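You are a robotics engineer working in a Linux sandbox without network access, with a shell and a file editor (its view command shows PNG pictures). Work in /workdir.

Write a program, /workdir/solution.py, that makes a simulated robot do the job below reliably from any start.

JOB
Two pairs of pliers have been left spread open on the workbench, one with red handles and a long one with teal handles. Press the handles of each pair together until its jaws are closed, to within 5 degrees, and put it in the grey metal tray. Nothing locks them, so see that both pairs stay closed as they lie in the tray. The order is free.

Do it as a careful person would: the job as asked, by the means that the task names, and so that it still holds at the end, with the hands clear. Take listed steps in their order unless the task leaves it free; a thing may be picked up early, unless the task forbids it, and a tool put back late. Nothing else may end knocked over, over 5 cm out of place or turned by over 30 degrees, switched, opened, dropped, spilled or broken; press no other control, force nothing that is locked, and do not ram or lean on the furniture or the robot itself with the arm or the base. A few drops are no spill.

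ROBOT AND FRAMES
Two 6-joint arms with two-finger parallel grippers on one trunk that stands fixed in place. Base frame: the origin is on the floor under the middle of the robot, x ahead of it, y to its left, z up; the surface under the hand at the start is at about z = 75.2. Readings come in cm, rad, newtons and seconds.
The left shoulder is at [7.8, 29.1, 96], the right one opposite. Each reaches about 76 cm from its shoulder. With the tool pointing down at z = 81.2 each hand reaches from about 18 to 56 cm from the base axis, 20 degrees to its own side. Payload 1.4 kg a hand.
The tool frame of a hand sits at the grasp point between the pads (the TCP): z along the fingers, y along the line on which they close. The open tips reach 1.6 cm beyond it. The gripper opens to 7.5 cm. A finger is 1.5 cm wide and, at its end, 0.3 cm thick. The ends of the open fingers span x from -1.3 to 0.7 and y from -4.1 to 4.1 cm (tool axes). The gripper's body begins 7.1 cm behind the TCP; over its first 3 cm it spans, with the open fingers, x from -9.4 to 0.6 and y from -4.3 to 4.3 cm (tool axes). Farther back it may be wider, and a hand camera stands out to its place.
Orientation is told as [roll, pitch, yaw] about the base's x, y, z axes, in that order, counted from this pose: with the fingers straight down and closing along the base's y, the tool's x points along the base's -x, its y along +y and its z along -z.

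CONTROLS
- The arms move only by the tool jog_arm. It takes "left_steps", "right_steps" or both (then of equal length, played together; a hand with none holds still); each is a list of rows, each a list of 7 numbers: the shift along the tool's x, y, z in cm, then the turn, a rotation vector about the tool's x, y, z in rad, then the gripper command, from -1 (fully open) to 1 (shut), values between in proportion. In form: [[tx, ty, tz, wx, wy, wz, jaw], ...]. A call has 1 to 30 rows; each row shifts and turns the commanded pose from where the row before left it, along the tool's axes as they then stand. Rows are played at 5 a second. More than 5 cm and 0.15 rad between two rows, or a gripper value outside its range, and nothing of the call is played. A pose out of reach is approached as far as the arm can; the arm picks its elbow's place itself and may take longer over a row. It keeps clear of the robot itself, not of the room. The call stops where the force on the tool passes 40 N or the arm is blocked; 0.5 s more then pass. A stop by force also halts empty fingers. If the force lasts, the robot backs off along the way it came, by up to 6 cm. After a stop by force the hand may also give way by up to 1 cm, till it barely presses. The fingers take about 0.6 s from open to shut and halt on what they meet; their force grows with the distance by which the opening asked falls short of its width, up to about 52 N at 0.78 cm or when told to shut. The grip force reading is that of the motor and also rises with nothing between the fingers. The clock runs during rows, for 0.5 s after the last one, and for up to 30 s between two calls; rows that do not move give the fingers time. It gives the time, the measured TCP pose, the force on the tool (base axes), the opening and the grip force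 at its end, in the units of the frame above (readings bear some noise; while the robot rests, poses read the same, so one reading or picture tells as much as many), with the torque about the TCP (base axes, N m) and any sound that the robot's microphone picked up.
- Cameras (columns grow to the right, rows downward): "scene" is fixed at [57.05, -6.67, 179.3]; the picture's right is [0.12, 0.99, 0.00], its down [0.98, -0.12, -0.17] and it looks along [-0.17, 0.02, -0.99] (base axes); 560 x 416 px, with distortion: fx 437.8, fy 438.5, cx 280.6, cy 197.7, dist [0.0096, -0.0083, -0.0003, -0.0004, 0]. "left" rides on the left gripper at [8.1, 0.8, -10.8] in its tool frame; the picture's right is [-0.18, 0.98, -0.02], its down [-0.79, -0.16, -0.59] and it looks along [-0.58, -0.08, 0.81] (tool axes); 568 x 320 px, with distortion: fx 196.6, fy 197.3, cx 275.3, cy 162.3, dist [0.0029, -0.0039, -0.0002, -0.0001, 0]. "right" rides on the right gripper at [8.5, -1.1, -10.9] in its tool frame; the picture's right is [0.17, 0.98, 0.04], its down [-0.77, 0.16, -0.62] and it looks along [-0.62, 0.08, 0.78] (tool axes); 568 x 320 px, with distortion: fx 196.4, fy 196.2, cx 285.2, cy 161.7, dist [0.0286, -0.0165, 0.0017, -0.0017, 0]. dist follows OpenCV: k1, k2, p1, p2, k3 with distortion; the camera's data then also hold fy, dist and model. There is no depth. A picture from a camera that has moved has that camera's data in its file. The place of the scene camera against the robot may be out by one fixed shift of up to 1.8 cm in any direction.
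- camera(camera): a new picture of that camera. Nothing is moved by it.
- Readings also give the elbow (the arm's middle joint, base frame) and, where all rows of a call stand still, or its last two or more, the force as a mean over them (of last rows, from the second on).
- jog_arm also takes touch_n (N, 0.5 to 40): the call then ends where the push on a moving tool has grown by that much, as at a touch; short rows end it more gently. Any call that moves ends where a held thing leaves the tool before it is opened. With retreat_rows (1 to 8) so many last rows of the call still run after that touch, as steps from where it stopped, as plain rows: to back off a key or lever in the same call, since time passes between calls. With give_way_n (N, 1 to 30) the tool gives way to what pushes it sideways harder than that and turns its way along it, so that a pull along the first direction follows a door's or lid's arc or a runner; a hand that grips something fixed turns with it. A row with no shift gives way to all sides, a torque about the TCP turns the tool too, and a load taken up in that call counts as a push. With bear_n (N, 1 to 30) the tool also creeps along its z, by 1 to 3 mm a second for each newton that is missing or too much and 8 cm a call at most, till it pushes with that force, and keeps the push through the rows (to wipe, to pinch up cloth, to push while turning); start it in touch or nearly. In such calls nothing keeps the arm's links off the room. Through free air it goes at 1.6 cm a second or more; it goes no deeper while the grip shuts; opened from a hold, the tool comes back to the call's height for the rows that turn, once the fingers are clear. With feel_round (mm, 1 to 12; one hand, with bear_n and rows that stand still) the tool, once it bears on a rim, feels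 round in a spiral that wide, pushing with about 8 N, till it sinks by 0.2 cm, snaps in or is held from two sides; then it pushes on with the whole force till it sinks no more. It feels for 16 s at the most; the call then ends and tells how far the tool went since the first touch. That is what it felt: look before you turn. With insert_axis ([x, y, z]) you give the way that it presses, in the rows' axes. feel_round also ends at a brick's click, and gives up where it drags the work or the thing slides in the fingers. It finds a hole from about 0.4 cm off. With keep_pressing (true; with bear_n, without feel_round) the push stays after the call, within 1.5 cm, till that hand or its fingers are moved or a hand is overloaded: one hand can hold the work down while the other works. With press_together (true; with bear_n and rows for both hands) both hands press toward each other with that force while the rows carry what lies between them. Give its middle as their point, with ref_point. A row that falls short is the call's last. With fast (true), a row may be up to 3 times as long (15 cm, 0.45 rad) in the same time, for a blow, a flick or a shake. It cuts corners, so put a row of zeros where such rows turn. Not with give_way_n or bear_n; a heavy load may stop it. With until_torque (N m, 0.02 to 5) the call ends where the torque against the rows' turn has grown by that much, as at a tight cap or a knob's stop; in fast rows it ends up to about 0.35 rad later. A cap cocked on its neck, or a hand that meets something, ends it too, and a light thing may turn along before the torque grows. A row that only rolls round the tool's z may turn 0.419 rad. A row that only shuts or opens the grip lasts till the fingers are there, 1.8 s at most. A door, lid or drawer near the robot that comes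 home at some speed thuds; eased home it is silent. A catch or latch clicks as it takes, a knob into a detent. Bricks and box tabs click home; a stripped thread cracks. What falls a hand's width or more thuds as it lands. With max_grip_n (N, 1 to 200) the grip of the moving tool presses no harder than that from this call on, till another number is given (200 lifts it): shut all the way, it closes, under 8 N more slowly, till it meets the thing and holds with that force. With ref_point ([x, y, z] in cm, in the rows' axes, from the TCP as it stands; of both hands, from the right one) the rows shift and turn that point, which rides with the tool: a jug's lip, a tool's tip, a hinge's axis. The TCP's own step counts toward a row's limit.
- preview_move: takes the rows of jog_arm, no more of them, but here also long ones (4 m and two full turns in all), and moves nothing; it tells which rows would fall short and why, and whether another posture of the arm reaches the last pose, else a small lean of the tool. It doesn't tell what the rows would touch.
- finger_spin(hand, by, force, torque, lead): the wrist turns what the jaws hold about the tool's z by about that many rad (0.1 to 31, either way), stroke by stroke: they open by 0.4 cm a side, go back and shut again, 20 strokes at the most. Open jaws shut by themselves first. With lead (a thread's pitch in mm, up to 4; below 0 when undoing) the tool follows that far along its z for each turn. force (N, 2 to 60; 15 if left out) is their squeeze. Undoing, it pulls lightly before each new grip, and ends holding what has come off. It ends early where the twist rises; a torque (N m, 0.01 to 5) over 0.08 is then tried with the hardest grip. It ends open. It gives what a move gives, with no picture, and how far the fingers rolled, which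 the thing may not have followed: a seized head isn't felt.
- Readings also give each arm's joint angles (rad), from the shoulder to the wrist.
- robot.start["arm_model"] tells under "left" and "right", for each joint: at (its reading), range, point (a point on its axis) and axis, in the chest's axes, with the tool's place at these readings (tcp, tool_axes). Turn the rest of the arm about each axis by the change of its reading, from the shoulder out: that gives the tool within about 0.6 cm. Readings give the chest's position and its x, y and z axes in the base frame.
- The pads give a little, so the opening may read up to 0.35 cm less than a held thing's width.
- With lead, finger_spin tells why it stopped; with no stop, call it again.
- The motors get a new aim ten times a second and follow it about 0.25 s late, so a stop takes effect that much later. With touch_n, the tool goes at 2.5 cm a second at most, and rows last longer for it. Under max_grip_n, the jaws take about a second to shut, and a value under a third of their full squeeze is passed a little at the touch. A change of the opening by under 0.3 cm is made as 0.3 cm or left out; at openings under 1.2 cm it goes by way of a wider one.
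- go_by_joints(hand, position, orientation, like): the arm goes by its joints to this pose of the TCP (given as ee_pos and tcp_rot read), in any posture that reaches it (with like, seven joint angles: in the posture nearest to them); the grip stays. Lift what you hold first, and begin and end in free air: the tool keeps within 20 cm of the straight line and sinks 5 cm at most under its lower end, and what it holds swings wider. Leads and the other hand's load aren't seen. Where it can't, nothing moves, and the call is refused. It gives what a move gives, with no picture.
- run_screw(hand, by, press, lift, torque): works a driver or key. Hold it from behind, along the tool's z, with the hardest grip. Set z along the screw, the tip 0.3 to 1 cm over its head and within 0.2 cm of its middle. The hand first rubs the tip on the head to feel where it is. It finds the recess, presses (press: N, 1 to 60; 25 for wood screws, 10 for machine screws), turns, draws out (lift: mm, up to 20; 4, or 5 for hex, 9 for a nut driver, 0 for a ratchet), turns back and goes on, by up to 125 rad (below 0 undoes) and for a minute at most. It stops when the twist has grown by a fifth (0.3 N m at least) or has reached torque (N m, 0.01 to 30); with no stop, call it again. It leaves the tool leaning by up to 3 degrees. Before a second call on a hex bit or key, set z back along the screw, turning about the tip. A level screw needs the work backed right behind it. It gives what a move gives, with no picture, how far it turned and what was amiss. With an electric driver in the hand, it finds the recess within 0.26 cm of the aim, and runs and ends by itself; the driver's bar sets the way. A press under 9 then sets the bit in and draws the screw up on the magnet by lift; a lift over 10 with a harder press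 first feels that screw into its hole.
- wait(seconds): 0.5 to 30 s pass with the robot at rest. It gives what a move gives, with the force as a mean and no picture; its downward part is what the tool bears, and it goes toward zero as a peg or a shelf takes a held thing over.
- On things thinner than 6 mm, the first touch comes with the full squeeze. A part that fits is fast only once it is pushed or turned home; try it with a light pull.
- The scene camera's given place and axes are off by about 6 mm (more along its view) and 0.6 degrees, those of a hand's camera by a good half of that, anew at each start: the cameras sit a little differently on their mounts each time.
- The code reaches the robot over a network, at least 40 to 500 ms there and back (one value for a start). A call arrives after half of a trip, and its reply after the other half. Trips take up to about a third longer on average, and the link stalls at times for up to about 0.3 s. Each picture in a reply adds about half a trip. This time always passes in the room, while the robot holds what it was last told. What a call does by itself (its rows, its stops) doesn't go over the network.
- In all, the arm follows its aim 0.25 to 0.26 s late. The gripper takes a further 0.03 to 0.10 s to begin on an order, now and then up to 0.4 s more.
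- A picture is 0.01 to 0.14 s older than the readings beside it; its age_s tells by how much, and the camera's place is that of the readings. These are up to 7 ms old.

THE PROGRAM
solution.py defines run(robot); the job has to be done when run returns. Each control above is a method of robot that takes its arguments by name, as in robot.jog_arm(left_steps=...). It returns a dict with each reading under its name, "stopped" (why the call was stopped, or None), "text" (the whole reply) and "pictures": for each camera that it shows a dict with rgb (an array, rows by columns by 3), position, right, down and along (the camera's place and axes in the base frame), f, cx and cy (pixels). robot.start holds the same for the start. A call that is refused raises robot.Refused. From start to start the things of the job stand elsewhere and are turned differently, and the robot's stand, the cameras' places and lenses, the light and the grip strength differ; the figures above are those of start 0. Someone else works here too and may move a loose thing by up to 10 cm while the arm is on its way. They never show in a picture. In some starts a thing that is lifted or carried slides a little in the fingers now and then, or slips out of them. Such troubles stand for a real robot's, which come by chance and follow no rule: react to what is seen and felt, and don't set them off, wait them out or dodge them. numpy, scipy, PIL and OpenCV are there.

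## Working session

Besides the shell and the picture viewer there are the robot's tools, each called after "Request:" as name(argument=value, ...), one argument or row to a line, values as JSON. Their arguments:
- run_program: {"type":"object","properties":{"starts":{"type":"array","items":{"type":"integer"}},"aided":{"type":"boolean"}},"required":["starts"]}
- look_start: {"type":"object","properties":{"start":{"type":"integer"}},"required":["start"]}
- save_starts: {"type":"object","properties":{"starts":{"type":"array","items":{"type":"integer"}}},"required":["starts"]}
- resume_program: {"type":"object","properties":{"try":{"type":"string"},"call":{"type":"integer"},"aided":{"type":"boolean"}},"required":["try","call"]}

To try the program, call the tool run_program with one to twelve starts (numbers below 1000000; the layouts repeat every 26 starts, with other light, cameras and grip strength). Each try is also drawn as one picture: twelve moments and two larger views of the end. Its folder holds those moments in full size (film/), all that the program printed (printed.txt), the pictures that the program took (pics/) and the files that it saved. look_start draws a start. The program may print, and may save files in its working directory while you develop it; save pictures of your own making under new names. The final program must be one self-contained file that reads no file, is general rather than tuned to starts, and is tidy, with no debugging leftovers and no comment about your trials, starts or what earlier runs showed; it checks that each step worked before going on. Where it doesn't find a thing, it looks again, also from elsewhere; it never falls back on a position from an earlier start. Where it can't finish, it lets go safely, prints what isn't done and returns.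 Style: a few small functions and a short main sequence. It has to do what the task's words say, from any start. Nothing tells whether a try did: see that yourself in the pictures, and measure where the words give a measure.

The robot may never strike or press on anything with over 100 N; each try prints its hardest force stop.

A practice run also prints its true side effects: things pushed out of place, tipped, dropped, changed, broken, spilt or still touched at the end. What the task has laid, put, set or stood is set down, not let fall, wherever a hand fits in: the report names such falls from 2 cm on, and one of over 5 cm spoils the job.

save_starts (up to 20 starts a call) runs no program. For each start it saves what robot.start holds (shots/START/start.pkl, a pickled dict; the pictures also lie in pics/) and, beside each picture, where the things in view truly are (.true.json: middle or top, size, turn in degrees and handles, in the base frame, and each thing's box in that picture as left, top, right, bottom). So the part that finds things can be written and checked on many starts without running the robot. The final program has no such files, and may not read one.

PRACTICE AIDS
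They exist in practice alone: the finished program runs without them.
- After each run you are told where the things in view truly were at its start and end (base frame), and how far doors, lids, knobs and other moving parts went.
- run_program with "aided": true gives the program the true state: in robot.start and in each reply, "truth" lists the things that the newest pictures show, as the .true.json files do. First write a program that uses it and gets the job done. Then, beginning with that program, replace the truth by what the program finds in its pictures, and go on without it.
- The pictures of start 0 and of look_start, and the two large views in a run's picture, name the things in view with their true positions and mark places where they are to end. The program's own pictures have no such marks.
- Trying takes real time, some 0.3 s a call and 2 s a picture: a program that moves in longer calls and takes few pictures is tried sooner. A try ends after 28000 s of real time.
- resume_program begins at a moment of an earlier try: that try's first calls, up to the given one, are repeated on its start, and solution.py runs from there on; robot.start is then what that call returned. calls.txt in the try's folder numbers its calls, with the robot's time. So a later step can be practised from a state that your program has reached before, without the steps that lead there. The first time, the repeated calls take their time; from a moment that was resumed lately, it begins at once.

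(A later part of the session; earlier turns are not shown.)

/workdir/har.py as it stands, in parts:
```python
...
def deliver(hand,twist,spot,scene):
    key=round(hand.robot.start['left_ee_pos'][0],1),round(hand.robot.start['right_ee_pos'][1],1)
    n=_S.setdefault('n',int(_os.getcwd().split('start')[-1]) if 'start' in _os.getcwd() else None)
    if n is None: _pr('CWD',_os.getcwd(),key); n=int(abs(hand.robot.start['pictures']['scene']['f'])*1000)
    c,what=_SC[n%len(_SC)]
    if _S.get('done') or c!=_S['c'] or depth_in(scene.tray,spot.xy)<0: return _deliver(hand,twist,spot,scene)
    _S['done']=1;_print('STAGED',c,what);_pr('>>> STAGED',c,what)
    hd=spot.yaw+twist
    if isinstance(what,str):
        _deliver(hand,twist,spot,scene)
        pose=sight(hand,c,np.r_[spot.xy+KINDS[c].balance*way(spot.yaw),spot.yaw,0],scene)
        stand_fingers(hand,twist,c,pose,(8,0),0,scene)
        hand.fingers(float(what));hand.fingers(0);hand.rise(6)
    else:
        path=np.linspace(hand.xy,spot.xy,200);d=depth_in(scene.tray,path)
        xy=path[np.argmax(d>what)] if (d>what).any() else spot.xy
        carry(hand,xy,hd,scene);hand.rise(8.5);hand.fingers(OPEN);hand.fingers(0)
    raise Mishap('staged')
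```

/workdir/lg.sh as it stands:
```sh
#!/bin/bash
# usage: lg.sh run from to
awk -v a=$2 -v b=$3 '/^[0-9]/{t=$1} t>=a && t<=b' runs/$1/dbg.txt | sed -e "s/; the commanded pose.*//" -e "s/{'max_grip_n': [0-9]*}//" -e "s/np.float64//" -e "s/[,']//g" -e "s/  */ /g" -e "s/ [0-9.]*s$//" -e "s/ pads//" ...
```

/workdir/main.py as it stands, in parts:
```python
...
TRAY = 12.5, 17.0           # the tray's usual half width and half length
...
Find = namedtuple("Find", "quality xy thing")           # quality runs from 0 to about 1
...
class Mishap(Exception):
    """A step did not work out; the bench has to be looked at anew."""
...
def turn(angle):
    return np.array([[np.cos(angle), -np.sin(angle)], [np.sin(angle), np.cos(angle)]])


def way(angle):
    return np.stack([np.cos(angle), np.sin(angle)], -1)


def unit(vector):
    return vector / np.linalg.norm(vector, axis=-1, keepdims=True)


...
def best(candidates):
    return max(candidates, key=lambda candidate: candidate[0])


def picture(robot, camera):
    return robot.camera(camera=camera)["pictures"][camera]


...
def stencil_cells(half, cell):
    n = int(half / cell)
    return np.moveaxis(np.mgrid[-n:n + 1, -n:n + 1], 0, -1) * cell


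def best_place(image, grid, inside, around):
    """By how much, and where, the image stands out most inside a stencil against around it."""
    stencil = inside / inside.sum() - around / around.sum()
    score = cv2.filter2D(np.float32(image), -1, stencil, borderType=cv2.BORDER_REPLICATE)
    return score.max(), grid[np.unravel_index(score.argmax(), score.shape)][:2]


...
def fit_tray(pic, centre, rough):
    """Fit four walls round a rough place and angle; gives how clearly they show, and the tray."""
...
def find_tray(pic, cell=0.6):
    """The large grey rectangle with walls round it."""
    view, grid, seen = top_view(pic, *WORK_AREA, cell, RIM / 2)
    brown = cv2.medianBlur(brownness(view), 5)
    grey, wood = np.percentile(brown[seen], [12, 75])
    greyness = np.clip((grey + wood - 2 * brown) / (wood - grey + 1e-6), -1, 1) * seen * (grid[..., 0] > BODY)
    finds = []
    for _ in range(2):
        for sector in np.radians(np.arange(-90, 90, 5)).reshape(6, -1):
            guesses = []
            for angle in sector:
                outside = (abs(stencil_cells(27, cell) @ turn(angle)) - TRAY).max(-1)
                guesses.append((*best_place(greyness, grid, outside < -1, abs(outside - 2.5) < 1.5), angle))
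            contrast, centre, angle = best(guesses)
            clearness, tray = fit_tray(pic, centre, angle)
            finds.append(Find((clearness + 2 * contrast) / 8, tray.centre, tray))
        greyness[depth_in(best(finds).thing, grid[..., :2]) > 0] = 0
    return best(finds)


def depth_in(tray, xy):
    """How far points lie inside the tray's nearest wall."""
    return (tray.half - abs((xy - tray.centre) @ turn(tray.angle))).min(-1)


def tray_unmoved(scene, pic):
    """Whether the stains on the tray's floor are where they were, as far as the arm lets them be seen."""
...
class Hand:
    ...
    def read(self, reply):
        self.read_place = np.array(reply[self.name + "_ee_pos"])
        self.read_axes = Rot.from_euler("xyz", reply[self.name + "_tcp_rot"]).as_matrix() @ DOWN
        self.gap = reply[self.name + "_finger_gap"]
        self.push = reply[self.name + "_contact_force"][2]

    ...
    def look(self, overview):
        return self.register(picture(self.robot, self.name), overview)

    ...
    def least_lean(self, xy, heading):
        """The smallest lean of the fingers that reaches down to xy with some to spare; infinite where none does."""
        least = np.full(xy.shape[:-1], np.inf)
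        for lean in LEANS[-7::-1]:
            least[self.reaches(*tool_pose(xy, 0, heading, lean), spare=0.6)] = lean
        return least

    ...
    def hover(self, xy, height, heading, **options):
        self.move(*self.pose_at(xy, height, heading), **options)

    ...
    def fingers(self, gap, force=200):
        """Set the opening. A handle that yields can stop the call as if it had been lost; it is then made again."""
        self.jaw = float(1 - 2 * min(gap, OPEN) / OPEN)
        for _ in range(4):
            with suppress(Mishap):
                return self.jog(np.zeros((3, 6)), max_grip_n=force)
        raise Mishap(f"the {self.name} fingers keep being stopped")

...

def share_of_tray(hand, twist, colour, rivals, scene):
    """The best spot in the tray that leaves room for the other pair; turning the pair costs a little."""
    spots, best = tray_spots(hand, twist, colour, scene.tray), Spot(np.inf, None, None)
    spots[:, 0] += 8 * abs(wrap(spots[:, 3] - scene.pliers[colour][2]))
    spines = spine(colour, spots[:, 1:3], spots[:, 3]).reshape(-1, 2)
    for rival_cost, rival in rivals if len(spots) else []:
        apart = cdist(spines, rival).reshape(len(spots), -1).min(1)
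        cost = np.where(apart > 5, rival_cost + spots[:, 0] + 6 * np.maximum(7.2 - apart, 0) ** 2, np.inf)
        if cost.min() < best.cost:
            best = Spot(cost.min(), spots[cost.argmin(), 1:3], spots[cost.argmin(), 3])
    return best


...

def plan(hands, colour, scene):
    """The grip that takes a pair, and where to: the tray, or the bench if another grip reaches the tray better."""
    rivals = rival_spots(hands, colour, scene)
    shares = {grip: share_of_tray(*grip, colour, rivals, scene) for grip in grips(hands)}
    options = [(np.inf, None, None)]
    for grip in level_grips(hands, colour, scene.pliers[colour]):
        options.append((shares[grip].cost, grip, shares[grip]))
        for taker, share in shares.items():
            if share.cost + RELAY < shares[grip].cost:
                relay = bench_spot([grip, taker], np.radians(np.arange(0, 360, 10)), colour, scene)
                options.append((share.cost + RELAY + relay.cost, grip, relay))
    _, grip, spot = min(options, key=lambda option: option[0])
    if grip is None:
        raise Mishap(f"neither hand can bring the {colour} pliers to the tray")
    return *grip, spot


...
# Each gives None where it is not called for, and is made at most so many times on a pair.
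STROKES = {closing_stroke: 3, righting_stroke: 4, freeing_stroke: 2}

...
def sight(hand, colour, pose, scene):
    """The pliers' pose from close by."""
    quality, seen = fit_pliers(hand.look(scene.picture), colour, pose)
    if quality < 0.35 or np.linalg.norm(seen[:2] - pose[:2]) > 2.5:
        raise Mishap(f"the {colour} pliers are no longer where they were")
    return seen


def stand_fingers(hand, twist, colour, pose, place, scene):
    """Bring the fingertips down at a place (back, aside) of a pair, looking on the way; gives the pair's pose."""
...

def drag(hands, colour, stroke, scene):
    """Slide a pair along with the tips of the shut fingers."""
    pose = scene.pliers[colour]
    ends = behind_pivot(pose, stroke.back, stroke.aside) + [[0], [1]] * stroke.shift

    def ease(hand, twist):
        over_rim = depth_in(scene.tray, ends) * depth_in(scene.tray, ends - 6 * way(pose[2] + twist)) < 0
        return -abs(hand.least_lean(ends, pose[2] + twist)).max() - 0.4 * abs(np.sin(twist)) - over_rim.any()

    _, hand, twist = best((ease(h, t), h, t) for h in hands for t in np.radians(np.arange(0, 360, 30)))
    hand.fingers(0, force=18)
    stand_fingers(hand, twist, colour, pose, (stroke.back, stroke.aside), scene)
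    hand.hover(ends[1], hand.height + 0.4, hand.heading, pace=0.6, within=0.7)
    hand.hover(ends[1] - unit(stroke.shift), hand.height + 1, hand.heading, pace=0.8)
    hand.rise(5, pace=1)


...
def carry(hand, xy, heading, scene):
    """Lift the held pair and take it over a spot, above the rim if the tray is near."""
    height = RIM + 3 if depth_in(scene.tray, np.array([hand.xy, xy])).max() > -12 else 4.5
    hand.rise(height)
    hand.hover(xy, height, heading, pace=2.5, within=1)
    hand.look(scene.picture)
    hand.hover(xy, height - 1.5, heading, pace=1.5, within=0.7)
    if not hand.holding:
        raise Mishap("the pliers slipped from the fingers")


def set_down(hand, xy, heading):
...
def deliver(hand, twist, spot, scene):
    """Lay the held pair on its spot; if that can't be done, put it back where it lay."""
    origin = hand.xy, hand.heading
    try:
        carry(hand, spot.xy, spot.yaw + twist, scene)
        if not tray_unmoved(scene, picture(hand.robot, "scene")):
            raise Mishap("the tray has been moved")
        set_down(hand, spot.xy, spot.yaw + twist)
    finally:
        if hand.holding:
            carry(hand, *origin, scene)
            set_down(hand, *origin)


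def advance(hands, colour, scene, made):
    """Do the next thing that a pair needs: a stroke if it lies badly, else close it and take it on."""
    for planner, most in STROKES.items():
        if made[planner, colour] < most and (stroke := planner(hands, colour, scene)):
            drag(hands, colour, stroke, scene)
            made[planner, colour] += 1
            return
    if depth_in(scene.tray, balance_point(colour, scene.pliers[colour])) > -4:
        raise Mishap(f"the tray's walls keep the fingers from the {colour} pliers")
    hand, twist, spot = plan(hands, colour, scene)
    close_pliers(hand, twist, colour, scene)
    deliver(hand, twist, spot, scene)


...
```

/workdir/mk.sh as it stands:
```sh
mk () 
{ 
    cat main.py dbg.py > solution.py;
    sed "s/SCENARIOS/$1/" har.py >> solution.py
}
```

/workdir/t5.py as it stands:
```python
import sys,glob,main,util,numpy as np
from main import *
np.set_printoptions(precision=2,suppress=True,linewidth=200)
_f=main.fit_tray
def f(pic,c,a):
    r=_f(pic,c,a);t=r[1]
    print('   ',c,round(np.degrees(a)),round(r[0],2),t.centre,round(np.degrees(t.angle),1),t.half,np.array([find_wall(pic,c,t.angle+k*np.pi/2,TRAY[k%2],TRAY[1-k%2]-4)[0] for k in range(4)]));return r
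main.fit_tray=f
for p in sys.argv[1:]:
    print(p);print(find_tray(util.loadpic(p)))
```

View /workdir/a.png

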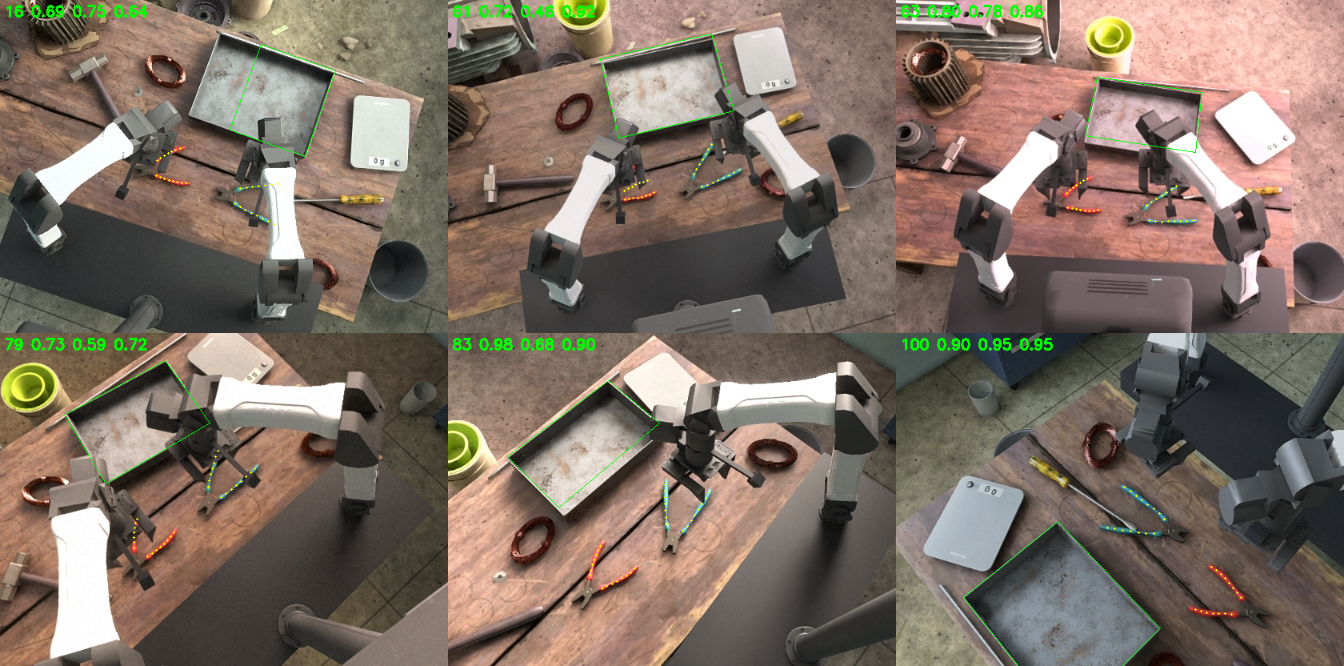

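```bash
cd /workdir && python3 - <<'E'
s=open('main.py').read()
i=s.index("    for _ in range(2):\n        for sector");j=s.index("    return best(finds)")
s=s[:i]+'''    for sector in np.radians(np.arange(-90, 90, 5)).reshape(6, -1):
        unclaimed = greyness.copy()
        stencils = [((abs(stencil_cells(27, cell) @ turn(angle)) - TRAY).max(-1), angle) for angle in sector]
        for _ in range(3):
            contrast, centre, angle = best((*best_place(unclaimed, grid, out < -1, abs(out - 2.5) < 1.5), angle)
                                           for out, angle in stencils)
            clearness, tray = fit_tray(pic, centre, angle)
            finds.append(Find((clearness + 2 * contrast) / 8, tray.centre, tray))
            unclaimed[depth_in(tray, grid[..., :2]) > 0] = 0
'''+s[j:]
# the planner's local name must not hide the helper
i=s.index("def share_of_tray");j=s.index("def plan(")
s=s[:i]+s[i:j].replace("The best spot","The BEST spot").replace("best","choice").replace("BEST","best")+s[j:]
open('main.py','w').write(s)
h=open('har.py').read()
h=h.replace("stand_fingers(hand,twist,c,pose,(8,0),0,scene)","hand.fingers(0);stand_fingers(hand,twist,c,pose,(8,0),scene)")
open('har.py','w').write(h)
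E
python3 t5.py shots/16/pics/000_scene.png | tail -1; source mk.sh; mk "[('red',-1.5),('teal',0),('red',1),('teal',1),('red','6'),('teal','4')]"; python3 -c "import solution"
```

```text
Find(quality=np.float64(0.8820720762014389), xy=array([ 62.91, -11.73]), thing=Tray(centre=array([ 62.91, -11.73]), angle=np.float64(-0.05235987755982989), half=array([13.2 , 18.25])))
```

Request:
run_program(
  starts=[22,38,45,47],
  aided=true,
)

```text
start 22: the program ran to its end; ended at 301 s after 140 calls; force stops 0; side effects: none; picture: runs/016_start22/film.png
truly, at the start (base frame, cm): combination pliers handle middle [40.5, 16.5, 75.4], turned to 32.0 degrees (shut 0.0, open 32.0); combination pliers middle [36.5, 15.0, 75.4], turned 92.0 degrees; copper scrap tray top [67.4, -8.0, 74.9], turned 89.0 degrees; long pliers handle middle [39.9, -9.9, 75.4], turned to 32.0 degrees (shut 0.0, open 32.0); long pliers middle [35.6, -12.4, 75.4], turned 95.0 degrees; bent washer's raised half middle [55.0, 30.0, 74.9], turned to 0.0 degrees (shut 0.0, open 30.0); bent washer middle [55.2, 31.3, 74.9], turned 84.0 degrees; tied copper hank middle [31.0, -35.4, 75.9], turned 39.0 degrees; tied copper hank middle [61.0, 17.8, 75.9], turned 60.0 degrees; steel hammer middle [44.6, 36.4, 76.1], turned 103.0 degrees; long screwdriver middle [44.2, -28.0, 75.7], turned 100.0 degrees; copper scrap tray middle [67.4, -8.0, 77.6], turned 89.0 degrees
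truly, at the end (base frame, cm): combination pliers handle middle [69.4, -12.8, 75.7], turned to 1.0 degrees (shut 0.0, open 32.0); combination pliers middle [67.5, -12.7, 75.7], turned 85.0 degrees; copper scrap tray top [67.4, -8.0, 74.9], turned 89.0 degrees; long pliers handle middle [62.1, -8.9, 75.7], turned to -0.0 degrees (shut 0.0, open 32.0); long pliers middle [60.9, -9.5, 75.7], turned 89.0 degrees; tied copper hank middle [31.0, -35.4, 75.9], turned 39.0 degrees; steel hammer middle [44.6, 36.4, 76.1], turned 103.0 degrees; long screwdriver middle [44.2, -28.0, 75.7], turned 100.0 degrees
truly, parts that move: combination pliers handle turns from 0 (shut) to 32 (open) degrees: 32 at the start, -0 to 32 on the way, 1 at the end; long pliers handle turns from 0 (shut) to 32 (open) degrees: 32 at the start, -0 to 32 on the way, -0 at the end; bent washer's raised half turns from 0 (shut) to 30 (open) degrees: 0 at the start, 0 to 0 on the way, 0 at the end; scrap scale tare button slides from 0 (shut) to 2 (open) mm: -0 at the start, -0 to -0 on the way, -0 at the end
Looking again: the red pliers are no longer where they were.
STAGED red 6
Looking again: staged.
Both pairs of pliers lie closed in the tray.

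start 38: the program ran to its end; ended at 224 s after 107 calls; force stops 0; side effects: pliers red was dropped, not set down; combination pliers was let fall 6 cm into its place; picture: runs/016_start38/film.png
truly, at the start (base frame, cm): combination pliers handle middle [38.6, 18.0, 75.3], turned to 32.0 degrees (shut 0.0, open 32.0); combination pliers middle [34.4, 17.3, 75.3], turned 81.0 degrees; copper scrap tray top [60.5, -6.4, 74.9], turned 83.0 degrees; long pliers handle middle [34.3, -10.0, 75.3], turned to 32.0 degrees (shut 0.0, open 32.0); long pliers middle [29.6, -11.6, 75.3], turned 83.0 degrees; tied copper hank middle [61.2, 23.3, 75.8], turned 99.0 degrees; copper scrap tray middle [60.5, -6.4, 77.5], turned 83.0 degrees; bent washer's raised half middle [57.3, 34.8, 74.8], turned to 0.0 degrees (shut 0.0, open 30.0); bent washer middle [56.5, 36.0, 74.8], turned 123.0 degrees; long screwdriver middle [40.8, -32.0, 75.5], turned 105.0 degrees; steel hammer middle [46.6, 41.1, 76.0], turned 59.0 degrees; tied copper hank middle [19.3, -40.4, 75.8], turned 64.0 degrees; scrap scale tare button middle [52.1, -44.3, 76.5], slid to -0.0 (shut 0.0, open 0.2)
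truly, at the end (base frame, cm): combination pliers handle middle [53.7, -2.4, 75.6], turned to 1.3 degrees (shut 0.0, open 32.0); combination pliers middle [51.8, -2.5, 75.6], turned 90.0 degrees; copper scrap tray top [60.5, -6.4, 74.9], turned 83.0 degrees; long pliers handle middle [61.1, -9.4, 75.6], turned to 0.2 degrees (shut 0.0, open 32.0); long pliers middle [59.9, -10.1, 75.6], turned 93.0 degrees; tied copper hank middle [19.3, -40.4, 75.8], turned 64.0 degrees; long screwdriver middle [40.8, -32.0, 75.5], turned 105.0 degrees; steel hammer middle [46.6, 41.1, 76.0], turned 59.0 degrees; scrap scale tare button middle [52.1, -44.3, 76.5], slid to -0.0 (shut 0.0, open 0.2)
truly, parts that move: combination pliers handle turns from 0 (shut) to 32 (open) degrees: 32 at the start, -0 to 32 on the way, 1.3 at the end; long pliers handle turns from 0 (shut) to 32 (open) degrees: 32 at the start, -0 to 32 on the way, 0.2 at the end; bent washer's raised half turns from 0 (shut) to 30 (open) degrees: 0 at the start, 0 to 0 on the way, 0 at the end; scrap scale tare button slides from 0 (shut) to 2 (open) mm: -0 at the start, -0 to -0 on the way, -0 at the end
STAGED red 1
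Looking again: staged.
Looking again: the left hand did not get to its place.
Both pairs of pliers lie closed in the tray.

start 45: the program ran to its end; ended at 235 s after 124 calls; force stops 0; side effects: pliers long was dropped, not set down; long pliers was let fall 8 cm into its place; picture: runs/016_start45/film.png
truly, at the start (base frame, cm): combination pliers handle middle [38.1, 10.3, 75.8], turned to 32.0 degrees (shut 0.0, open 32.0); combination pliers middle [34.7, 7.7, 75.8], turned 110.0 degrees; copper scrap tray top [69.7, -12.1, 75.3], turned 93.0 degrees; long pliers handle middle [41.7, -18.0, 75.8], turned to 32.0 degrees (shut 0.0, open 32.0); long pliers middle [37.4, -20.5, 75.8], turned 96.0 degrees; bent washer's raised half middle [49.9, 26.2, 75.3], turned to 0.0 degrees (shut 0.0, open 30.0); bent washer middle [49.8, 27.6, 75.3], turned 96.0 degrees; steel hammer middle [40.4, 28.0, 76.5], turned 85.0 degrees; tied copper hank middle [35.9, -50.3, 76.2], turned 53.0 degrees; long screwdriver middle [50.4, -40.1, 76.1], turned 115.0 degrees; tied copper hank middle [64.4, 18.1, 76.2], turned 72.0 degrees; copper scrap tray middle [69.7, -12.1, 77.8], turned 93.0 degrees
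truly, at the end (base frame, cm): combination pliers handle middle [73.2, -18.5, 76.1], turned to 0.2 degrees (shut 0.0, open 32.0); combination pliers middle [71.4, -18.7, 76.1], turned 93.0 degrees; copper scrap tray top [69.7, -12.1, 75.3], turned 93.0 degrees; long pliers handle middle [61.2, -15.3, 76.1], turned to 0.9 degrees (shut 0.0, open 32.0); long pliers middle [62.5, -15.8, 76.1], turned 95.0 degrees; tied copper hank middle [35.9, -50.3, 76.2], turned 53.0 degrees; steel hammer middle [40.4, 28.0, 76.5], turned 85.0 degrees; long screwdriver middle [50.4, -40.1, 76.1], turned 115.0 degrees
truly, parts that move: combination pliers handle turns from 0 (shut) to 32 (open) degrees: 32 at the start, -0 to 32 on the way, 0.2 at the end; long pliers handle turns from 0 (shut) to 32 (open) degrees: 32 at the start, -0 to 32 on the way, 0.9 at the end; bent washer's raised half turns from 0 (shut) to 30 (open) degrees: 0 at the start, 0 to 0 on the way, 0 at the end; scrap scale tare button slides from 0 (shut) to 2 (open) mm: -0 at the start, -0 to -0 on the way, -0 at the end
Looking again: the red pliers are no longer where they were.
STAGED teal 1
Looking again: staged.
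Both pairs of pliers lie closed in the tray.

start 47: the program ran to its end; ended at 280 s after 147 calls; force stops 0; side effects: none; picture: runs/016_start47/film.png
truly, at the start (base frame, cm): combination pliers handle middle [38.1, 9.8, 74.8], turned to 32.0 degrees (shut 0.0, open 32.0); combination pliers middle [33.9, 9.4, 74.8], turned 77.0 degrees; copper scrap tray top [62.6, -15.9, 74.4], turned 84.0 degrees; long pliers handle middle [35.4, -17.8, 74.8], turned to 32.0 degrees (shut 0.0, open 32.0); long pliers middle [30.6, -19.2, 74.8], turned 81.0 degrees; steel hammer middle [44.1, 34.2, 75.7], turned 71.0 degrees; bearing housing middle [51.6, 63.5, 77.5], turned 121.0 degrees; long screwdriver middle [42.4, -34.2, 75.2], turned 79.0 degrees; copper scrap tray middle [62.6, -15.9, 76.9], turned 84.0 degrees; tied copper hank middle [18.4, -41.4, 75.3], turned 132.0 degrees; bent washer middle [51.4, 24.5, 74.3], turned 80.0 degrees; bent washer's raised half middle [51.1, 23.1, 74.3], turned to 0.0 degrees (shut 0.0, open 30.0); small stator middle [70.3, 45.9, 81.8], turned 80.0 degrees; torn cardboard middle [70.4, 45.4, 74.3], turned 80.0 degrees; tied copper hank middle [55.6, 14.4, 75.3], turned 166.0 degrees; scrap scale tare button middle [56.9, -52.6, 76.0], slid to -0.0 (shut 0.0, open 0.2)
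truly, at the end (base frame, cm): combination pliers handle middle [58.8, -20.5, 75.1], turned to -0.0 degrees (shut 0.0, open 32.0); combination pliers middle [57.0, -20.3, 75.1], turned 80.0 degrees; copper scrap tray top [62.4, -15.9, 74.4], turned 84.0 degrees; long pliers handle middle [54.9, -16.2, 75.1], turned to -0.0 degrees (shut 0.0, open 32.0); long pliers middle [53.6, -16.6, 75.1], turned 76.0 degrees; tied copper hank middle [18.4, -41.4, 75.3], turned 132.0 degrees; long screwdriver middle [42.4, -34.2, 75.2], turned 79.0 degrees; steel hammer middle [44.1, 34.2, 75.7], turned 71.0 degrees; bearing housing middle [51.6, 63.5, 77.5], turned 121.0 degrees
truly, parts that move: combination pliers handle turns from 0 (shut) to 32 (open) degrees: 32 at the start, -0 to 32 on the way, -0 at the end; long pliers handle turns from 0 (shut) to 32 (open) degrees: 32 at the start, -0 to 32 on the way, -0 at the end; bent washer's raised half turns from 0 (shut) to 30 (open) degrees: 0 at the start, 0 to 0 on the way, 0 at the end; scrap scale tare button slides from 0 (shut) to 2 (open) mm: -0 at the start, -0 to -0 on the way, -0 at the end
STAGED teal 4
Looking again: staged.
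Both pairs of pliers lie closed in the tray.
```

```bash
cd /workdir && ./lg.sh 016_start38 50 400 | awk '/staged/{p=1} p' | grep -v "PIC [RL]" | head -22 | cut -c1-150; grep "left.*out of reach" runs/016_start38/dbg.txt | head -2 | cut -c90-400; ./lg.sh 016_start22 50 400 | awk '/STAGED/{p=1} p' | grep -v "pose_error" | head -48 | sed -e 's/(long.*//' | cut -c1-110
```

```text
>>> Looking again: staged.
109.7 R 2 [52.71 -3.39] h 12.23 [-88. 3.1 0.2] gap 0.0 45.9 F [-4.2 -2.8 -2.1] 
113.4 R 15 [ 17.78 -49.53] h 23.33 [-0.3 -0.3 -0.7] gap 7.5 0.1 F [-1.9 5.5 -4.1] 
 PIC scene (comb [52.6 2.1 75.6] 1.3 ) (comb [51.8 -2.5 75.6] 90.0 0) (long [30.8 -4.6 75.3] 32.0 ) (long [29.6 -11.6 75.3] 83.0 0)
 find_tray (([61.88 -7.57]) (-7.5) ([11.4 18.5]) 0.88)
 find_pliers (([53.17 0.95 89.95 0.91]) 0.74)
 find_pliers (([31.04 -5.77 99.22 32.46]) 0.92)
 freeing_stroke Stroke(back=5.3 aside=0 shift=([-1.28 7.9 ]))
127.6 L 3 [17.69 49.26] h 23.22 [0.8 0.3 0.4] gap 0.0 0.1 F [0.7 1.0 0.0] 
131.6 L 16 [ 32.1 -10.84] h 8.45 [-80.1 2. -0.3] gap 0.0 0.1 F [-6.0 10.6 -0.9] 
 pose_error [ 0.65 -0.55 0.59 1.01 1.55 -0.94]
 fit teal 0.93 [31.09 -5.76 99.17 32.51]
133.8 L 4 [ 32.2 -11.04] h 3.20 [-81.2 0.8 -0.1] gap 0.0 0.1 F [-2.1 4.4 1.2] 
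 pose_error [ 0.68 -0.5 0.5 1.04 1.16 -0.97]
 fit teal 0.9 [31.09 -5.76 99.17 32.56]
135.5 L 1 [ 31.85 -10.95] h 2.10 [-81.2 -0. 0.1] gap 0.0 0.1 F [-1.5 1.4 0.8] 
137.2 L 5 [ 32.03 -11.1 ] h 0.28 [-81.1 0.2 -0.2] gap 0.0 0.0 F [-2.0 2.8 4.3] 
138.3 L 2 [ 32.03 -11.1 ] h 0.26 [-80.9 0.1 -0.3] gap 0.0 0.0 F [3.0 -5.6 6.8] 
141.9 L 14 [31.74 -7.79] h 0.39 [-80.9 1.4 -9.5] gap 0.0 0.2 F [1.7 -7.1 3.8] 
144.2 L 8 [29.79 -0.53] h 0.20 [-80.4 -1.4 5.5] gap 0.0 0.1 F [1.9 -5.4 2.2] 
145.9 L 5 [29.79 -0.78] h 0.20 [-80.6 -1.3 5. ] gap 0.0 0.0 F [0.4 -0.3 0.6] 
147.4 L 4 [29.98 -1.42] h 0.20 [-80.8 -0.7 3.8] gap 0.0 0.0 F [-1.5 4.0 0.0] 
>>> STAGED red 6
123.2 R 6 [37.63 3.09] h 4.69 [-20.9 -3.1 1.2] gap 3.9 52.1 F [0.5 -0.4 -5.2] 
124.7 R 3 [38.27 3.7 ] h 8.49 [-21.1 -0.6 -0.5] gap 3.9 52.6 F [-4.9 -6.4 -4.8] 
128.4 R 14 [ 67.7 -12.37] h 8.86 [-90.3 26. 0.9] gap 3.88 51.0 F [-0.2 -0.7 -3.0] 
129.6 R 1 [ 68.61 -12.77] h 8.32 [-90.7 27. 0.2] gap 3.88 51.3 F [-12.9 -2.6 -3.9] 
 PIC R (comb [66.8 -7.7 84.4] -0.0 ) (comb [66.1 -12.4 83.9] 89.0 28) 
131.6 R 1 [ 69.3 -12.89] h 7.66 [-90.7 29.1 0.2] gap 3.88 51.1 F [4.2 1.1 -1.1] 
132.7 R 1 [ 68.82 -12.96] h 6.60 [-90.6 27.6 -0.1] gap 3.88 50.8 F [-16.3 -5.0 -3.4] 
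 PIC scene (comb [67.5 -8.3 82.9] -0.0 ) (comb [66.6 -13.0 82.5] 88.0 29) 
 tray_unmoved True
135.0 R 4 [ 68.85 -12.79] h 2.61 [-90.3 25.8 -0.4] gap 3.88 50.9 F [-7.6 -1.7 -0.7] 
136.9 R 5 [ 69.53 -12.54] h 0.45 [-90.8 27.1 0.1] gap 3.88 51.3 F [-0.2 -0.2 0.2] 
138.2 R 2 [ 69.74 -12.54] h 0.14 [-91. 27.8 0.4] gap 3.88 51.1 F [0.2 -0.8 1.6] 
139.5 R 2 [ 69.66 -12.49] h 0.15 [-90.9 28.2 0.7] gap 3.88 51.4 F [14.4 3.6 -0.6] 
140.8 R 2 [ 69.32 -12.62] h 0.09 [-91. 27.2 0.7] gap 3.88 50.7 F [-3.1 -0.7 1.5] 
142.2 R 2 [ 69.27 -12.5 ] h 0.10 [-90.8 27.2 0.6] gap 3.88 51.7 F [10.9 2.7 1.9] 
143.5 R 2 [ 69.3 -12.67] h 0.02 [-90.8 27.1 0.7] gap 3.88 51.5 F [5.1 1.9 4.5] 
145.0 R 3 [ 69.06 -12.77] h -0.13 [-91. 26.3 0.5] gap 4.28 0.1 F [6.3 2.0 3.6] 
146.7 R 3 [ 69.48 -12.7 ] h -0.15 [-91.1 27.2 0.7] gap 5.35 0.1 F [5.5 1.7 3.0] 
149.0 R 7 [ 67.59 -13.28] h 1.55 [-89.8 24.3 -1.4] gap 5.38 0.1 F [10.9 2.8 -2.0] 
151.1 R 6 [ 69.5 -12.75] h 4.92 [-90.4 29.9 -0.1] gap 5.38 0.0 F [14.5 4.1 -1.5] 
 PIC R (comb [68.7 -8.1 75.6] -0.0 ) (comb [67.5 -12.7 75.7] 85.0 0) 
 fit red 0.68 [70. -9.21 86.6 -1.35]
153.9 R 3 [ 69.63 -13.03] h 6.41 [-90.7 30.3 -0.2] gap 0.0 41.8 F [4.3 0.6 -0.8] 
155.7 R 4 [ 70.07 -16.85] h 4.75 [-93.5 28.1 0.1] gap 0.0 42.1 F [0.8 0.3 1.6] 
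157.0 R 2 [ 69.37 -17.3 ] h 2.40 [-93.5 25.5 0.1] gap 0.0 42.1 F [-8.1 -1.0 1.3] 
 PIC R (comb [68.7 -8.1 75.6] -0.0 ) (comb [67.5 -12.7 75.7] 85.0 0) 
 fit red 0.87 [70.05 -9.18 85.68 -0.52]
159.1 R 1 [ 69.34 -17. ] h 2.16 [-93.6 25.7 -0.1] gap 0.0 41.7 F [-16.2 -3.6 1.0] 
161.0 R 5 [ 69.8 -17. ] h 0.60 [-94.5 26.7 0.4] gap 0.0 41.3 F [-0.4 0.0 3.2] 
162.3 R 2 [ 69.87 -17.05] h 0.52 [-94.5 27. 0. ] gap 0.0 41.4 F [3.3 2.5 6.1] 
164.7 R 3 [ 72.62 -17.04] h 1.22 [-94.6 33.8 0.5] gap 5.95 0.0 F [3.3 0.9 6.0] 
166.6 R 3 [ 70.46 -17.2 ] h 0.67 [-94.8 28.5 -0.1] gap 0.0 41.9 F [-0.6 -0.1 4.0] 
168.3 R 4 [ 69.02 -17.48] h 1.89 [-94.4 25.1 -0.7] gap 0.0 41.4 F [0.1 0.2 -1.4] 
169.8 R 3 [ 70.43 -17.15] h 6.38 [-95.1 30.1 0.4] gap 0.0 41.7 F [-0.7 0.0 -1.4] 
>>> Looking again: staged.
171.3 R 3 [ 70.56 -17.23] h 12.99 [-95.1 32.1 0.3] gap 0.0 41.8 F [-7.9 -1.6 -2.3] 
175.6 R 17 [ 18.41 -49.88] h 23.57 [-0.1 0. -1.5] gap 7.5 0.0 F [3.7 -2.5 2.1] 
 PIC scene (comb [68.7 -8.1 75.6] 1.0 ) (comb [67.5 -12.7 75.7] 85.0 0) 
 find_tray (([69.9 -8.77]) (-0.5) ([14.1 16.75]) 1.03)
 find_pliers (([70.01 -9.13 86.35 0.55]) 0.95)
 find_pliers (([ 36.83 -6.34 111.21 31.72]) 0.94)
 freeing_stroke Stroke(back=5.3 aside=0 shift=([-4.34 11.19]))
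190.5 R 3 [ 18.37 -49.85] h 23.54 [-0. -0.1 -1.4] gap 0.0 0.0 F [0.6 -0.4 1.1] 
193.8 R 12 [ 38.25 -11.89] h 8.04 [-68.7 -0.5 -0.1] gap 0.0 0.0 F [-5.5 -3.0 0.6] 
 PIC R (comb [68.7 -8.1 75.6] 1.0 ) (comb [67.5 -12.7 75.7] 85.0 0) 
 fit teal 0.95 [ 36.75 -6.43 111.75 32.04]
196.5 R 4 [ 39.34 -11.13] h 3.00 [-68.9 0.8 -0.3] gap 0.0 0.1 F [-0.1 -0.6 1.7] 
```

```bash
cd /workdir && python3 - <<'E'
s=open('main.py').read()
def rep(a,b):
    global s
    assert s.count(a)==1,(s.count(a),a)
    s=s.replace(a,b)
rep('''        over_rim = depth_in(scene.tray, ends) * depth_in(scene.tray, ends - 6 * way(pose[2] + twist)) < 0
        return -abs(hand.least_lean(ends, pose[2] + twist)).max() - 0.4 * abs(np.sin(twist)) - over_rim.any()
''','''        """Best are upright fingers in line with the pair that trail their backs and keep them off the rim."""
        lean, front = abs(hand.least_lean(ends, pose[2] + twist)).max(), way(pose[2] + twist)
        over_rim = depth_in(scene.tray, ends) * depth_in(scene.tray, ends - 6 * front) < 0
        return 0.1 * front @ unit(stroke.shift) - lean - 0.4 * abs(np.sin(twist)) - over_rim.any()
''')
rep("hand.height + 0.4, hand.heading, pace=0.6, within=0.7)","hand.height + 0.6, hand.heading, pace=0.6, within=0.8)")
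rep('''            drag(hands, colour, stroke, scene)
            made[planner, colour] += 1
''','''            made[planner, colour] += 1
            drag(hands, colour, stroke, scene)
''')
rep("freeing_stroke: 2}","freeing_stroke: 3}")
rep('''above the rim if the tray is near."""''','''above the rim if the tray is near; gives the view from there."""''')
rep('''    hand.look(scene.picture)
    hand.hover(xy, height - 1.5''','''    view = hand.look(scene.picture)
    hand.hover(xy, height - 1.5''')
rep('''        raise Mishap("the pliers slipped from the fingers")
''','''        raise Mishap("the pliers slipped from the fingers")
    return view
''')
rep('''        carry(hand, spot.xy, spot.yaw + twist, scene)
        if not tray_unmoved(scene, picture(hand.robot, "scene")):''','''        view = carry(hand, spot.xy, spot.yaw + twist, scene)
        if not (tray_unmoved(scene, view) or tray_unmoved(scene, picture(hand.robot, "scene"))):''')
open('main.py','w').write(s)
E
cat main.py dbg.py > solution.py; python3 -c "import solution"
```

```text
(no output)
```

Request:
run_program(
  starts=[1041,1045,1046,1047,1053,1063,1044,1052],
)

```text
start 1041: the program ran to its end; ended at 250 s after 121 calls; force stops 0; side effects: none; picture: runs/017_start1041/film.png
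truly, at the start (base frame, cm): combination pliers handle middle [35.6, 16.8, 76.2], turned to 32.0 degrees (shut 0.0, open 32.0); combination pliers middle [31.7, 15.0, 76.2], turned 98.0 degrees; copper scrap tray top [61.4, -5.8, 75.7], turned 81.0 degrees; long pliers handle middle [35.7, -10.1, 76.2], turned to 32.0 degrees (shut 0.0, open 32.0); long pliers middle [31.2, -12.3, 76.2], turned 91.0 degrees; bent washer's raised half middle [52.6, 28.3, 75.7], turned to 0.0 degrees (shut 0.0, open 30.0); bent washer middle [52.6, 29.6, 75.7], turned 91.0 degrees; steel hammer middle [40.3, 37.0, 76.8], turned 34.0 degrees; tied copper hank middle [22.8, -40.9, 76.6], turned 58.0 degrees; long screwdriver middle [41.4, -32.3, 76.5], turned 83.0 degrees; tied copper hank middle [63.0, 25.2, 76.6], turned 55.0 degrees; copper scrap tray middle [61.4, -5.8, 78.2], turned 81.0 degrees; scrap scale tare button middle [52.2, -45.7, 77.4], slid to -0.0 (shut 0.0, open 0.2); scrap scale middle [60.1, -39.3, 76.3], turned -84.0 degrees
truly, at the end (base frame, cm): combination pliers handle middle [63.1, -10.4, 76.5], turned to -0.0 degrees (shut 0.0, open 32.0); combination pliers middle [61.3, -10.5, 76.5], turned 90.0 degrees; copper scrap tray top [61.4, -5.8, 75.7], turned 81.0 degrees; long pliers handle middle [56.0, -8.4, 76.5], turned to 0.0 degrees (shut 0.0, open 32.0); long pliers middle [54.8, -9.1, 76.5], turned 91.0 degrees; tied copper hank middle [22.8, -40.9, 76.6], turned 58.0 degrees; long screwdriver middle [41.4, -32.3, 76.5], turned 83.0 degrees; steel hammer middle [40.3, 37.0, 76.8], turned 34.0 degrees; scrap scale tare button middle [52.2, -45.7, 77.4], slid to -0.0 (shut 0.0, open 0.2)
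truly, parts that move: combination pliers handle turns from 0 (shut) to 32 (open) degrees: 32 at the start, -0 to 32 on the way, -0 at the end; long pliers handle turns from 0 (shut) to 32 (open) degrees: 32 at the start, -0 to 32 on the way, 0 at the end; bent washer's raised half turns from 0 (shut) to 30 (open) degrees: 0 at the start, 0 to 0 on the way, 0 at the end; scrap scale tare button slides from 0 (shut) to 2 (open) mm: -0 at the start, -0 to -0 on the way, -0 at the end
Looking again: the red pliers are no longer where they were.
Both pairs of pliers lie closed in the tray.

start 1045: the program ran to its end; ended at 179 s after 99 calls; force stops 0; side effects: none; picture: runs/017_start1045/film.png
truly, at the start (base frame, cm): 
truly, at the end (base frame, cm): 
truly, parts that move: combination pliers handle turns from 0 (shut) to 32 (open) degrees: 0 at the start, 0 to 0 on the way, -0 at the end; long pliers handle turns from 0 (shut) to 32 (open) degrees: 32 at the start, 0.1 to 32 on the way, 0.1 at the end; bent washer's raised half turns from 0 (shut) to 30 (open) degrees: 0 at the start, 0 to 0 on the way, 0 at the end; scrap scale tare button slides from 0 (shut) to 2 (open) mm: -0 at the start, -0 to -0 on the way, -0 at the end
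Both pairs of pliers lie closed in the tray.

start 1046: the program ran to its end; ended at 264 s after 126 calls; force stops 0; side effects: none; picture: runs/017_start1046/film.png
truly, at the start (base frame, cm): 
truly, at the end (base frame, cm): 
truly, parts that move: combination pliers handle turns from 0 (shut) to 32 (open) degrees: 0 at the start, 0 to 0 on the way, -0 at the end; long pliers handle turns from 0 (shut) to 32 (open) degrees: 32 at the start, -0 to 32 on the way, -0 at the end; bent washer's raised half turns from 0 (shut) to 30 (open) degrees: 0 at the start, 0 to 0 on the way, 0 at the end; scrap scale tare button slides from 0 (shut) to 2 (open) mm: -0 at the start, -0 to -0 on the way, -0 at the end
Looking again: the red pliers are no longer where they were.
Both pairs of pliers lie closed in the tray.

start 1047: the program ran to its end; ended at 201 s after 93 calls; force stops 0; side effects: none; picture: runs/017_start1047/film.png
truly, at the start (base frame, cm): 
truly, at the end (base frame, cm): combination pliers handle middle [67.5, -0.4, 75.1], turned to -0.0 degrees (shut 0.0, open 32.0); combination pliers middle [65.7, -0.5, 75.1], turned 88.0 degrees; copper scrap tray top [65.3, -5.0, 74.3], turned 96.0 degrees; long pliers handle middle [61.4, -7.8, 75.1], turned to 0.0 degrees (shut 0.0, open 32.0); long pliers middle [60.4, -8.8, 75.1], turned 105.0 degrees; tied copper hank middle [24.0, -38.1, 75.2], turned 59.0 degrees; long screwdriver middle [48.4, -29.9, 75.0], turned 87.0 degrees; scrap scale tare button middle [54.8, -41.7, 76.0], slid to -0.0 (shut 0.0, open 0.2)
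truly, parts that move: combination pliers handle turns from 0 (shut) to 32 (open) degrees: 32 at the start, -0 to 32 on the way, -0 at the end; long pliers handle turns from 0 (shut) to 32 (open) degrees: 32 at the start, -0 to 32 on the way, 0 at the end; scrap scale tare button slides from 0 (shut) to 2 (open) mm: -0 at the start, -0 to -0 on the way, -0 at the end
Looking again: the red pliers are no longer where they were.
Both pairs of pliers lie closed in the tray.

start 1053: the program ran to its end; ended at 204 s after 100 calls; force stops 0; side effects: none; picture: runs/017_start1053/film.png
truly, at the start (base frame, cm): 
truly, at the end (base frame, cm): 
truly, parts that move: combination pliers handle turns from 0 (shut) to 32 (open) degrees: 0 at the start, 0 to 0 on the way, 0 at the end; long pliers handle turns from 0 (shut) to 32 (open) degrees: 32 at the start, -0 to 32 on the way, 0 at the end; bent washer's raised half turns from 0 (shut) to 30 (open) degrees: 0 at the start, 0 to 0 on the way, 0 at the end; scrap scale tare button slides from 0 (shut) to 2 (open) mm: -0 at the start, -0 to -0 on the way, -0 at the end
Both pairs of pliers lie closed in the tray.

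start 1063: the program ran to its end; ended at 239 s after 109 calls; force stops 0; side effects: none; picture: runs/017_start1063/film.png
truly, at the start (base frame, cm): combination pliers handle middle [39.8, 9.6, 76.2], turned to 32.0 degrees (shut 0.0, open 32.0); combination pliers middle [35.7, 8.4, 76.2], turned 88.0 degrees; copper scrap tray top [61.9, -12.4, 75.8], turned 84.0 degrees; long pliers handle middle [36.2, -16.5, 76.2], turned to 32.0 degrees (shut 0.0, open 32.0); long pliers middle [31.9, -18.9, 76.2], turned 93.0 degrees; steel hammer middle [49.5, 34.6, 77.1], turned 81.0 degrees; copper scrap tray middle [61.9, -12.4, 78.3], turned 84.0 degrees; tied copper hank middle [17.5, -43.8, 76.6], turned 51.0 degrees; bent washer middle [55.4, 26.4, 75.8], turned 84.0 degrees; bent washer's raised half middle [55.2, 25.0, 75.8], turned to 0.0 degrees (shut 0.0, open 30.0); long screwdriver middle [41.1, -41.8, 76.5], turned 90.0 degrees
truly, at the end (base frame, cm): combination pliers handle middle [66.3, -16.6, 76.5], turned to 0.0 degrees (shut 0.0, open 32.0); combination pliers middle [64.7, -17.4, 76.5], turned 113.0 degrees; copper scrap tray top [61.9, -12.4, 75.8], turned 84.0 degrees; long pliers handle middle [56.7, -12.5, 76.5], turned to -0.0 degrees (shut 0.0, open 32.0); long pliers middle [55.7, -13.4, 76.5], turned 103.0 degrees; tied copper hank middle [17.5, -43.8, 76.6], turned 51.0 degrees; long screwdriver middle [41.1, -41.8, 76.5], turned 90.0 degrees; steel hammer middle [49.5, 34.6, 77.1], turned 81.0 degrees
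truly, parts that move: combination pliers handle turns from 0 (shut) to 32 (open) degrees: 32 at the start, 0 to 32 on the way, 0 at the end; long pliers handle turns from 0 (shut) to 32 (open) degrees: 32 at the start, -0 to 32 on the way, -0 at the end; bent washer's raised half turns from 0 (shut) to 30 (open) degrees: 0 at the start, 0 to 0 on the way, 0 at the end; scrap scale tare button slides from 0 (shut) to 2 (open) mm: -0 at the start, -0 to -0 on the way, -0 at the end
Looking again: stopped in row 4 (left hand): the held thing left the tool; the commanded p
Looking again: stopped in row 6 (right hand): the held thing left the tool; the commanded 
Both pairs of pliers lie closed in the tray.

start 1044: the program ran to its end; ended at 174 s after 94 calls; force stops 0; side effects: none; picture: runs/017_start1044/film.png
truly, at the start (base frame, cm): combination pliers handle middle [41.0, 11.0, 75.7], turned to 32.0 degrees (shut 0.0, open 32.0); combination pliers middle [37.6, 8.4, 75.7], turned 109.0 degrees; copper scrap tray top [65.3, -9.6, 75.2], turned 91.0 degrees; long pliers handle middle [40.1, -15.9, 75.7], turned to 32.0 degrees (shut 0.0, open 32.0); long pliers middle [35.9, -18.6, 75.7], turned 98.0 degrees; tied copper hank middle [32.0, -42.3, 76.1], turned 81.0 degrees; steel hammer middle [50.2, 38.4, 76.4], turned 49.0 degrees; bent washer middle [55.1, 31.8, 75.2], turned 96.0 degrees; bent washer's raised half middle [55.3, 30.4, 75.2], turned to 0.0 degrees (shut 0.0, open 30.0); bearing housing middle [53.4, 70.0, 78.5], turned 67.0 degrees; long screwdriver middle [50.0, -39.8, 76.0], turned 95.0 degrees
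truly, at the end (base frame, cm): combination pliers handle middle [66.0, -12.1, 76.0], turned to 0.0 degrees (shut 0.0, open 32.0); combination pliers middle [64.3, -12.3, 76.0], turned 92.0 degrees; copper scrap tray top [65.3, -9.6, 75.2], turned 91.0 degrees; long pliers handle middle [58.4, -10.9, 76.0], turned to 0.0 degrees (shut 0.0, open 32.0); long pliers middle [57.2, -11.6, 76.0], turned 92.0 degrees; tied copper hank middle [32.0, -42.3, 76.1], turned 81.0 degrees; long screwdriver middle [50.0, -39.8, 76.0], turned 95.0 degrees; steel hammer middle [50.2, 38.4, 76.4], turned 49.0 degrees; bearing housing middle [53.4, 70.0, 78.5], turned 67.0 degrees
truly, parts that move: combination pliers handle turns from 0 (shut) to 32 (open) degrees: 32 at the start, 0 to 32 on the way, 0 at the end; long pliers handle turns from 0 (shut) to 32 (open) degrees: 32 at the start, 0 to 32 on the way, 0 at the end; bent washer's raised half turns from 0 (shut) to 30 (open) degrees: 0 at the start, 0 to 0 on the way, 0 at the end; scrap scale tare button slides from 0 (shut) to 2 (open) mm: -0 at the start, -0 to -0 on the way, -0 at the end
Both pairs of pliers lie closed in the tray.

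start 1052: the program ran to its end; ended at 310 s after 141 calls; force stops 0; side effects: none; picture: runs/017_start1052/film.png
truly, at the start (base frame, cm): combination pliers handle middle [38.6, 18.0, 75.3], turned to 32.0 degrees (shut 0.0, open 32.0); combination pliers middle [34.4, 17.3, 75.3], turned 81.0 degrees; copper scrap tray top [60.5, -6.4, 74.9], turned 83.0 degrees; long pliers handle middle [34.3, -10.0, 75.3], turned to 32.0 degrees (shut 0.0, open 32.0); long pliers middle [29.6, -11.6, 75.3], turned 83.0 degrees; tied copper hank middle [61.2, 23.3, 75.8], turned 99.0 degrees; bent washer's raised half middle [57.3, 34.8, 74.8], turned to 0.0 degrees (shut 0.0, open 30.0); bent washer middle [56.5, 36.0, 74.8], turned 123.0 degrees; long screwdriver middle [40.8, -32.0, 75.5], turned 105.0 degrees; copper scrap tray middle [60.5, -6.4, 77.5], turned 83.0 degrees; tied copper hank middle [19.3, -40.4, 75.8], turned 64.0 degrees; steel hammer middle [46.6, 41.2, 76.0], turned 59.0 degrees; scrap scale tare button middle [52.1, -44.2, 76.5], slid to -0.0 (shut 0.0, open 0.2)
truly, at the end (base frame, cm): combination pliers handle middle [63.0, -9.6, 75.6], turned to 1.5 degrees (shut 0.0, open 32.0); combination pliers middle [61.1, -9.9, 75.6], turned 95.0 degrees; copper scrap tray top [60.5, -6.4, 74.9], turned 83.0 degrees; long pliers handle middle [56.3, -9.5, 75.6], turned to 0.2 degrees (shut 0.0, open 32.0); long pliers middle [55.1, -10.2, 75.6], turned 93.0 degrees; tied copper hank middle [19.3, -40.4, 75.8], turned 64.0 degrees; long screwdriver middle [40.8, -32.0, 75.5], turned 105.0 degrees; steel hammer middle [46.6, 41.2, 76.0], turned 59.0 degrees; scrap scale tare button middle [52.1, -44.2, 76.5], slid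 to -0.0 (shut 0.0, open 0.2)
truly, parts that move: combination pliers handle turns from 0 (shut) to 32 (open) degrees: 32 at the start, -0 to 32 on the way, 1.5 at the end; long pliers handle turns from 0 (shut) to 32 (open) degrees: 32 at the start, -0 to 32 on the way, 0.2 at the end; bent washer's raised half turns from 0 (shut) to 30 (open) degrees: 0 at the start, 0 to 0 on the way, 0 at the end; scrap scale tare button slides from 0 (shut) to 2 (open) mm: -0 at the start, -0 to -0 on the way, -0 at the end
Both pairs of pliers lie closed in the tray.
```

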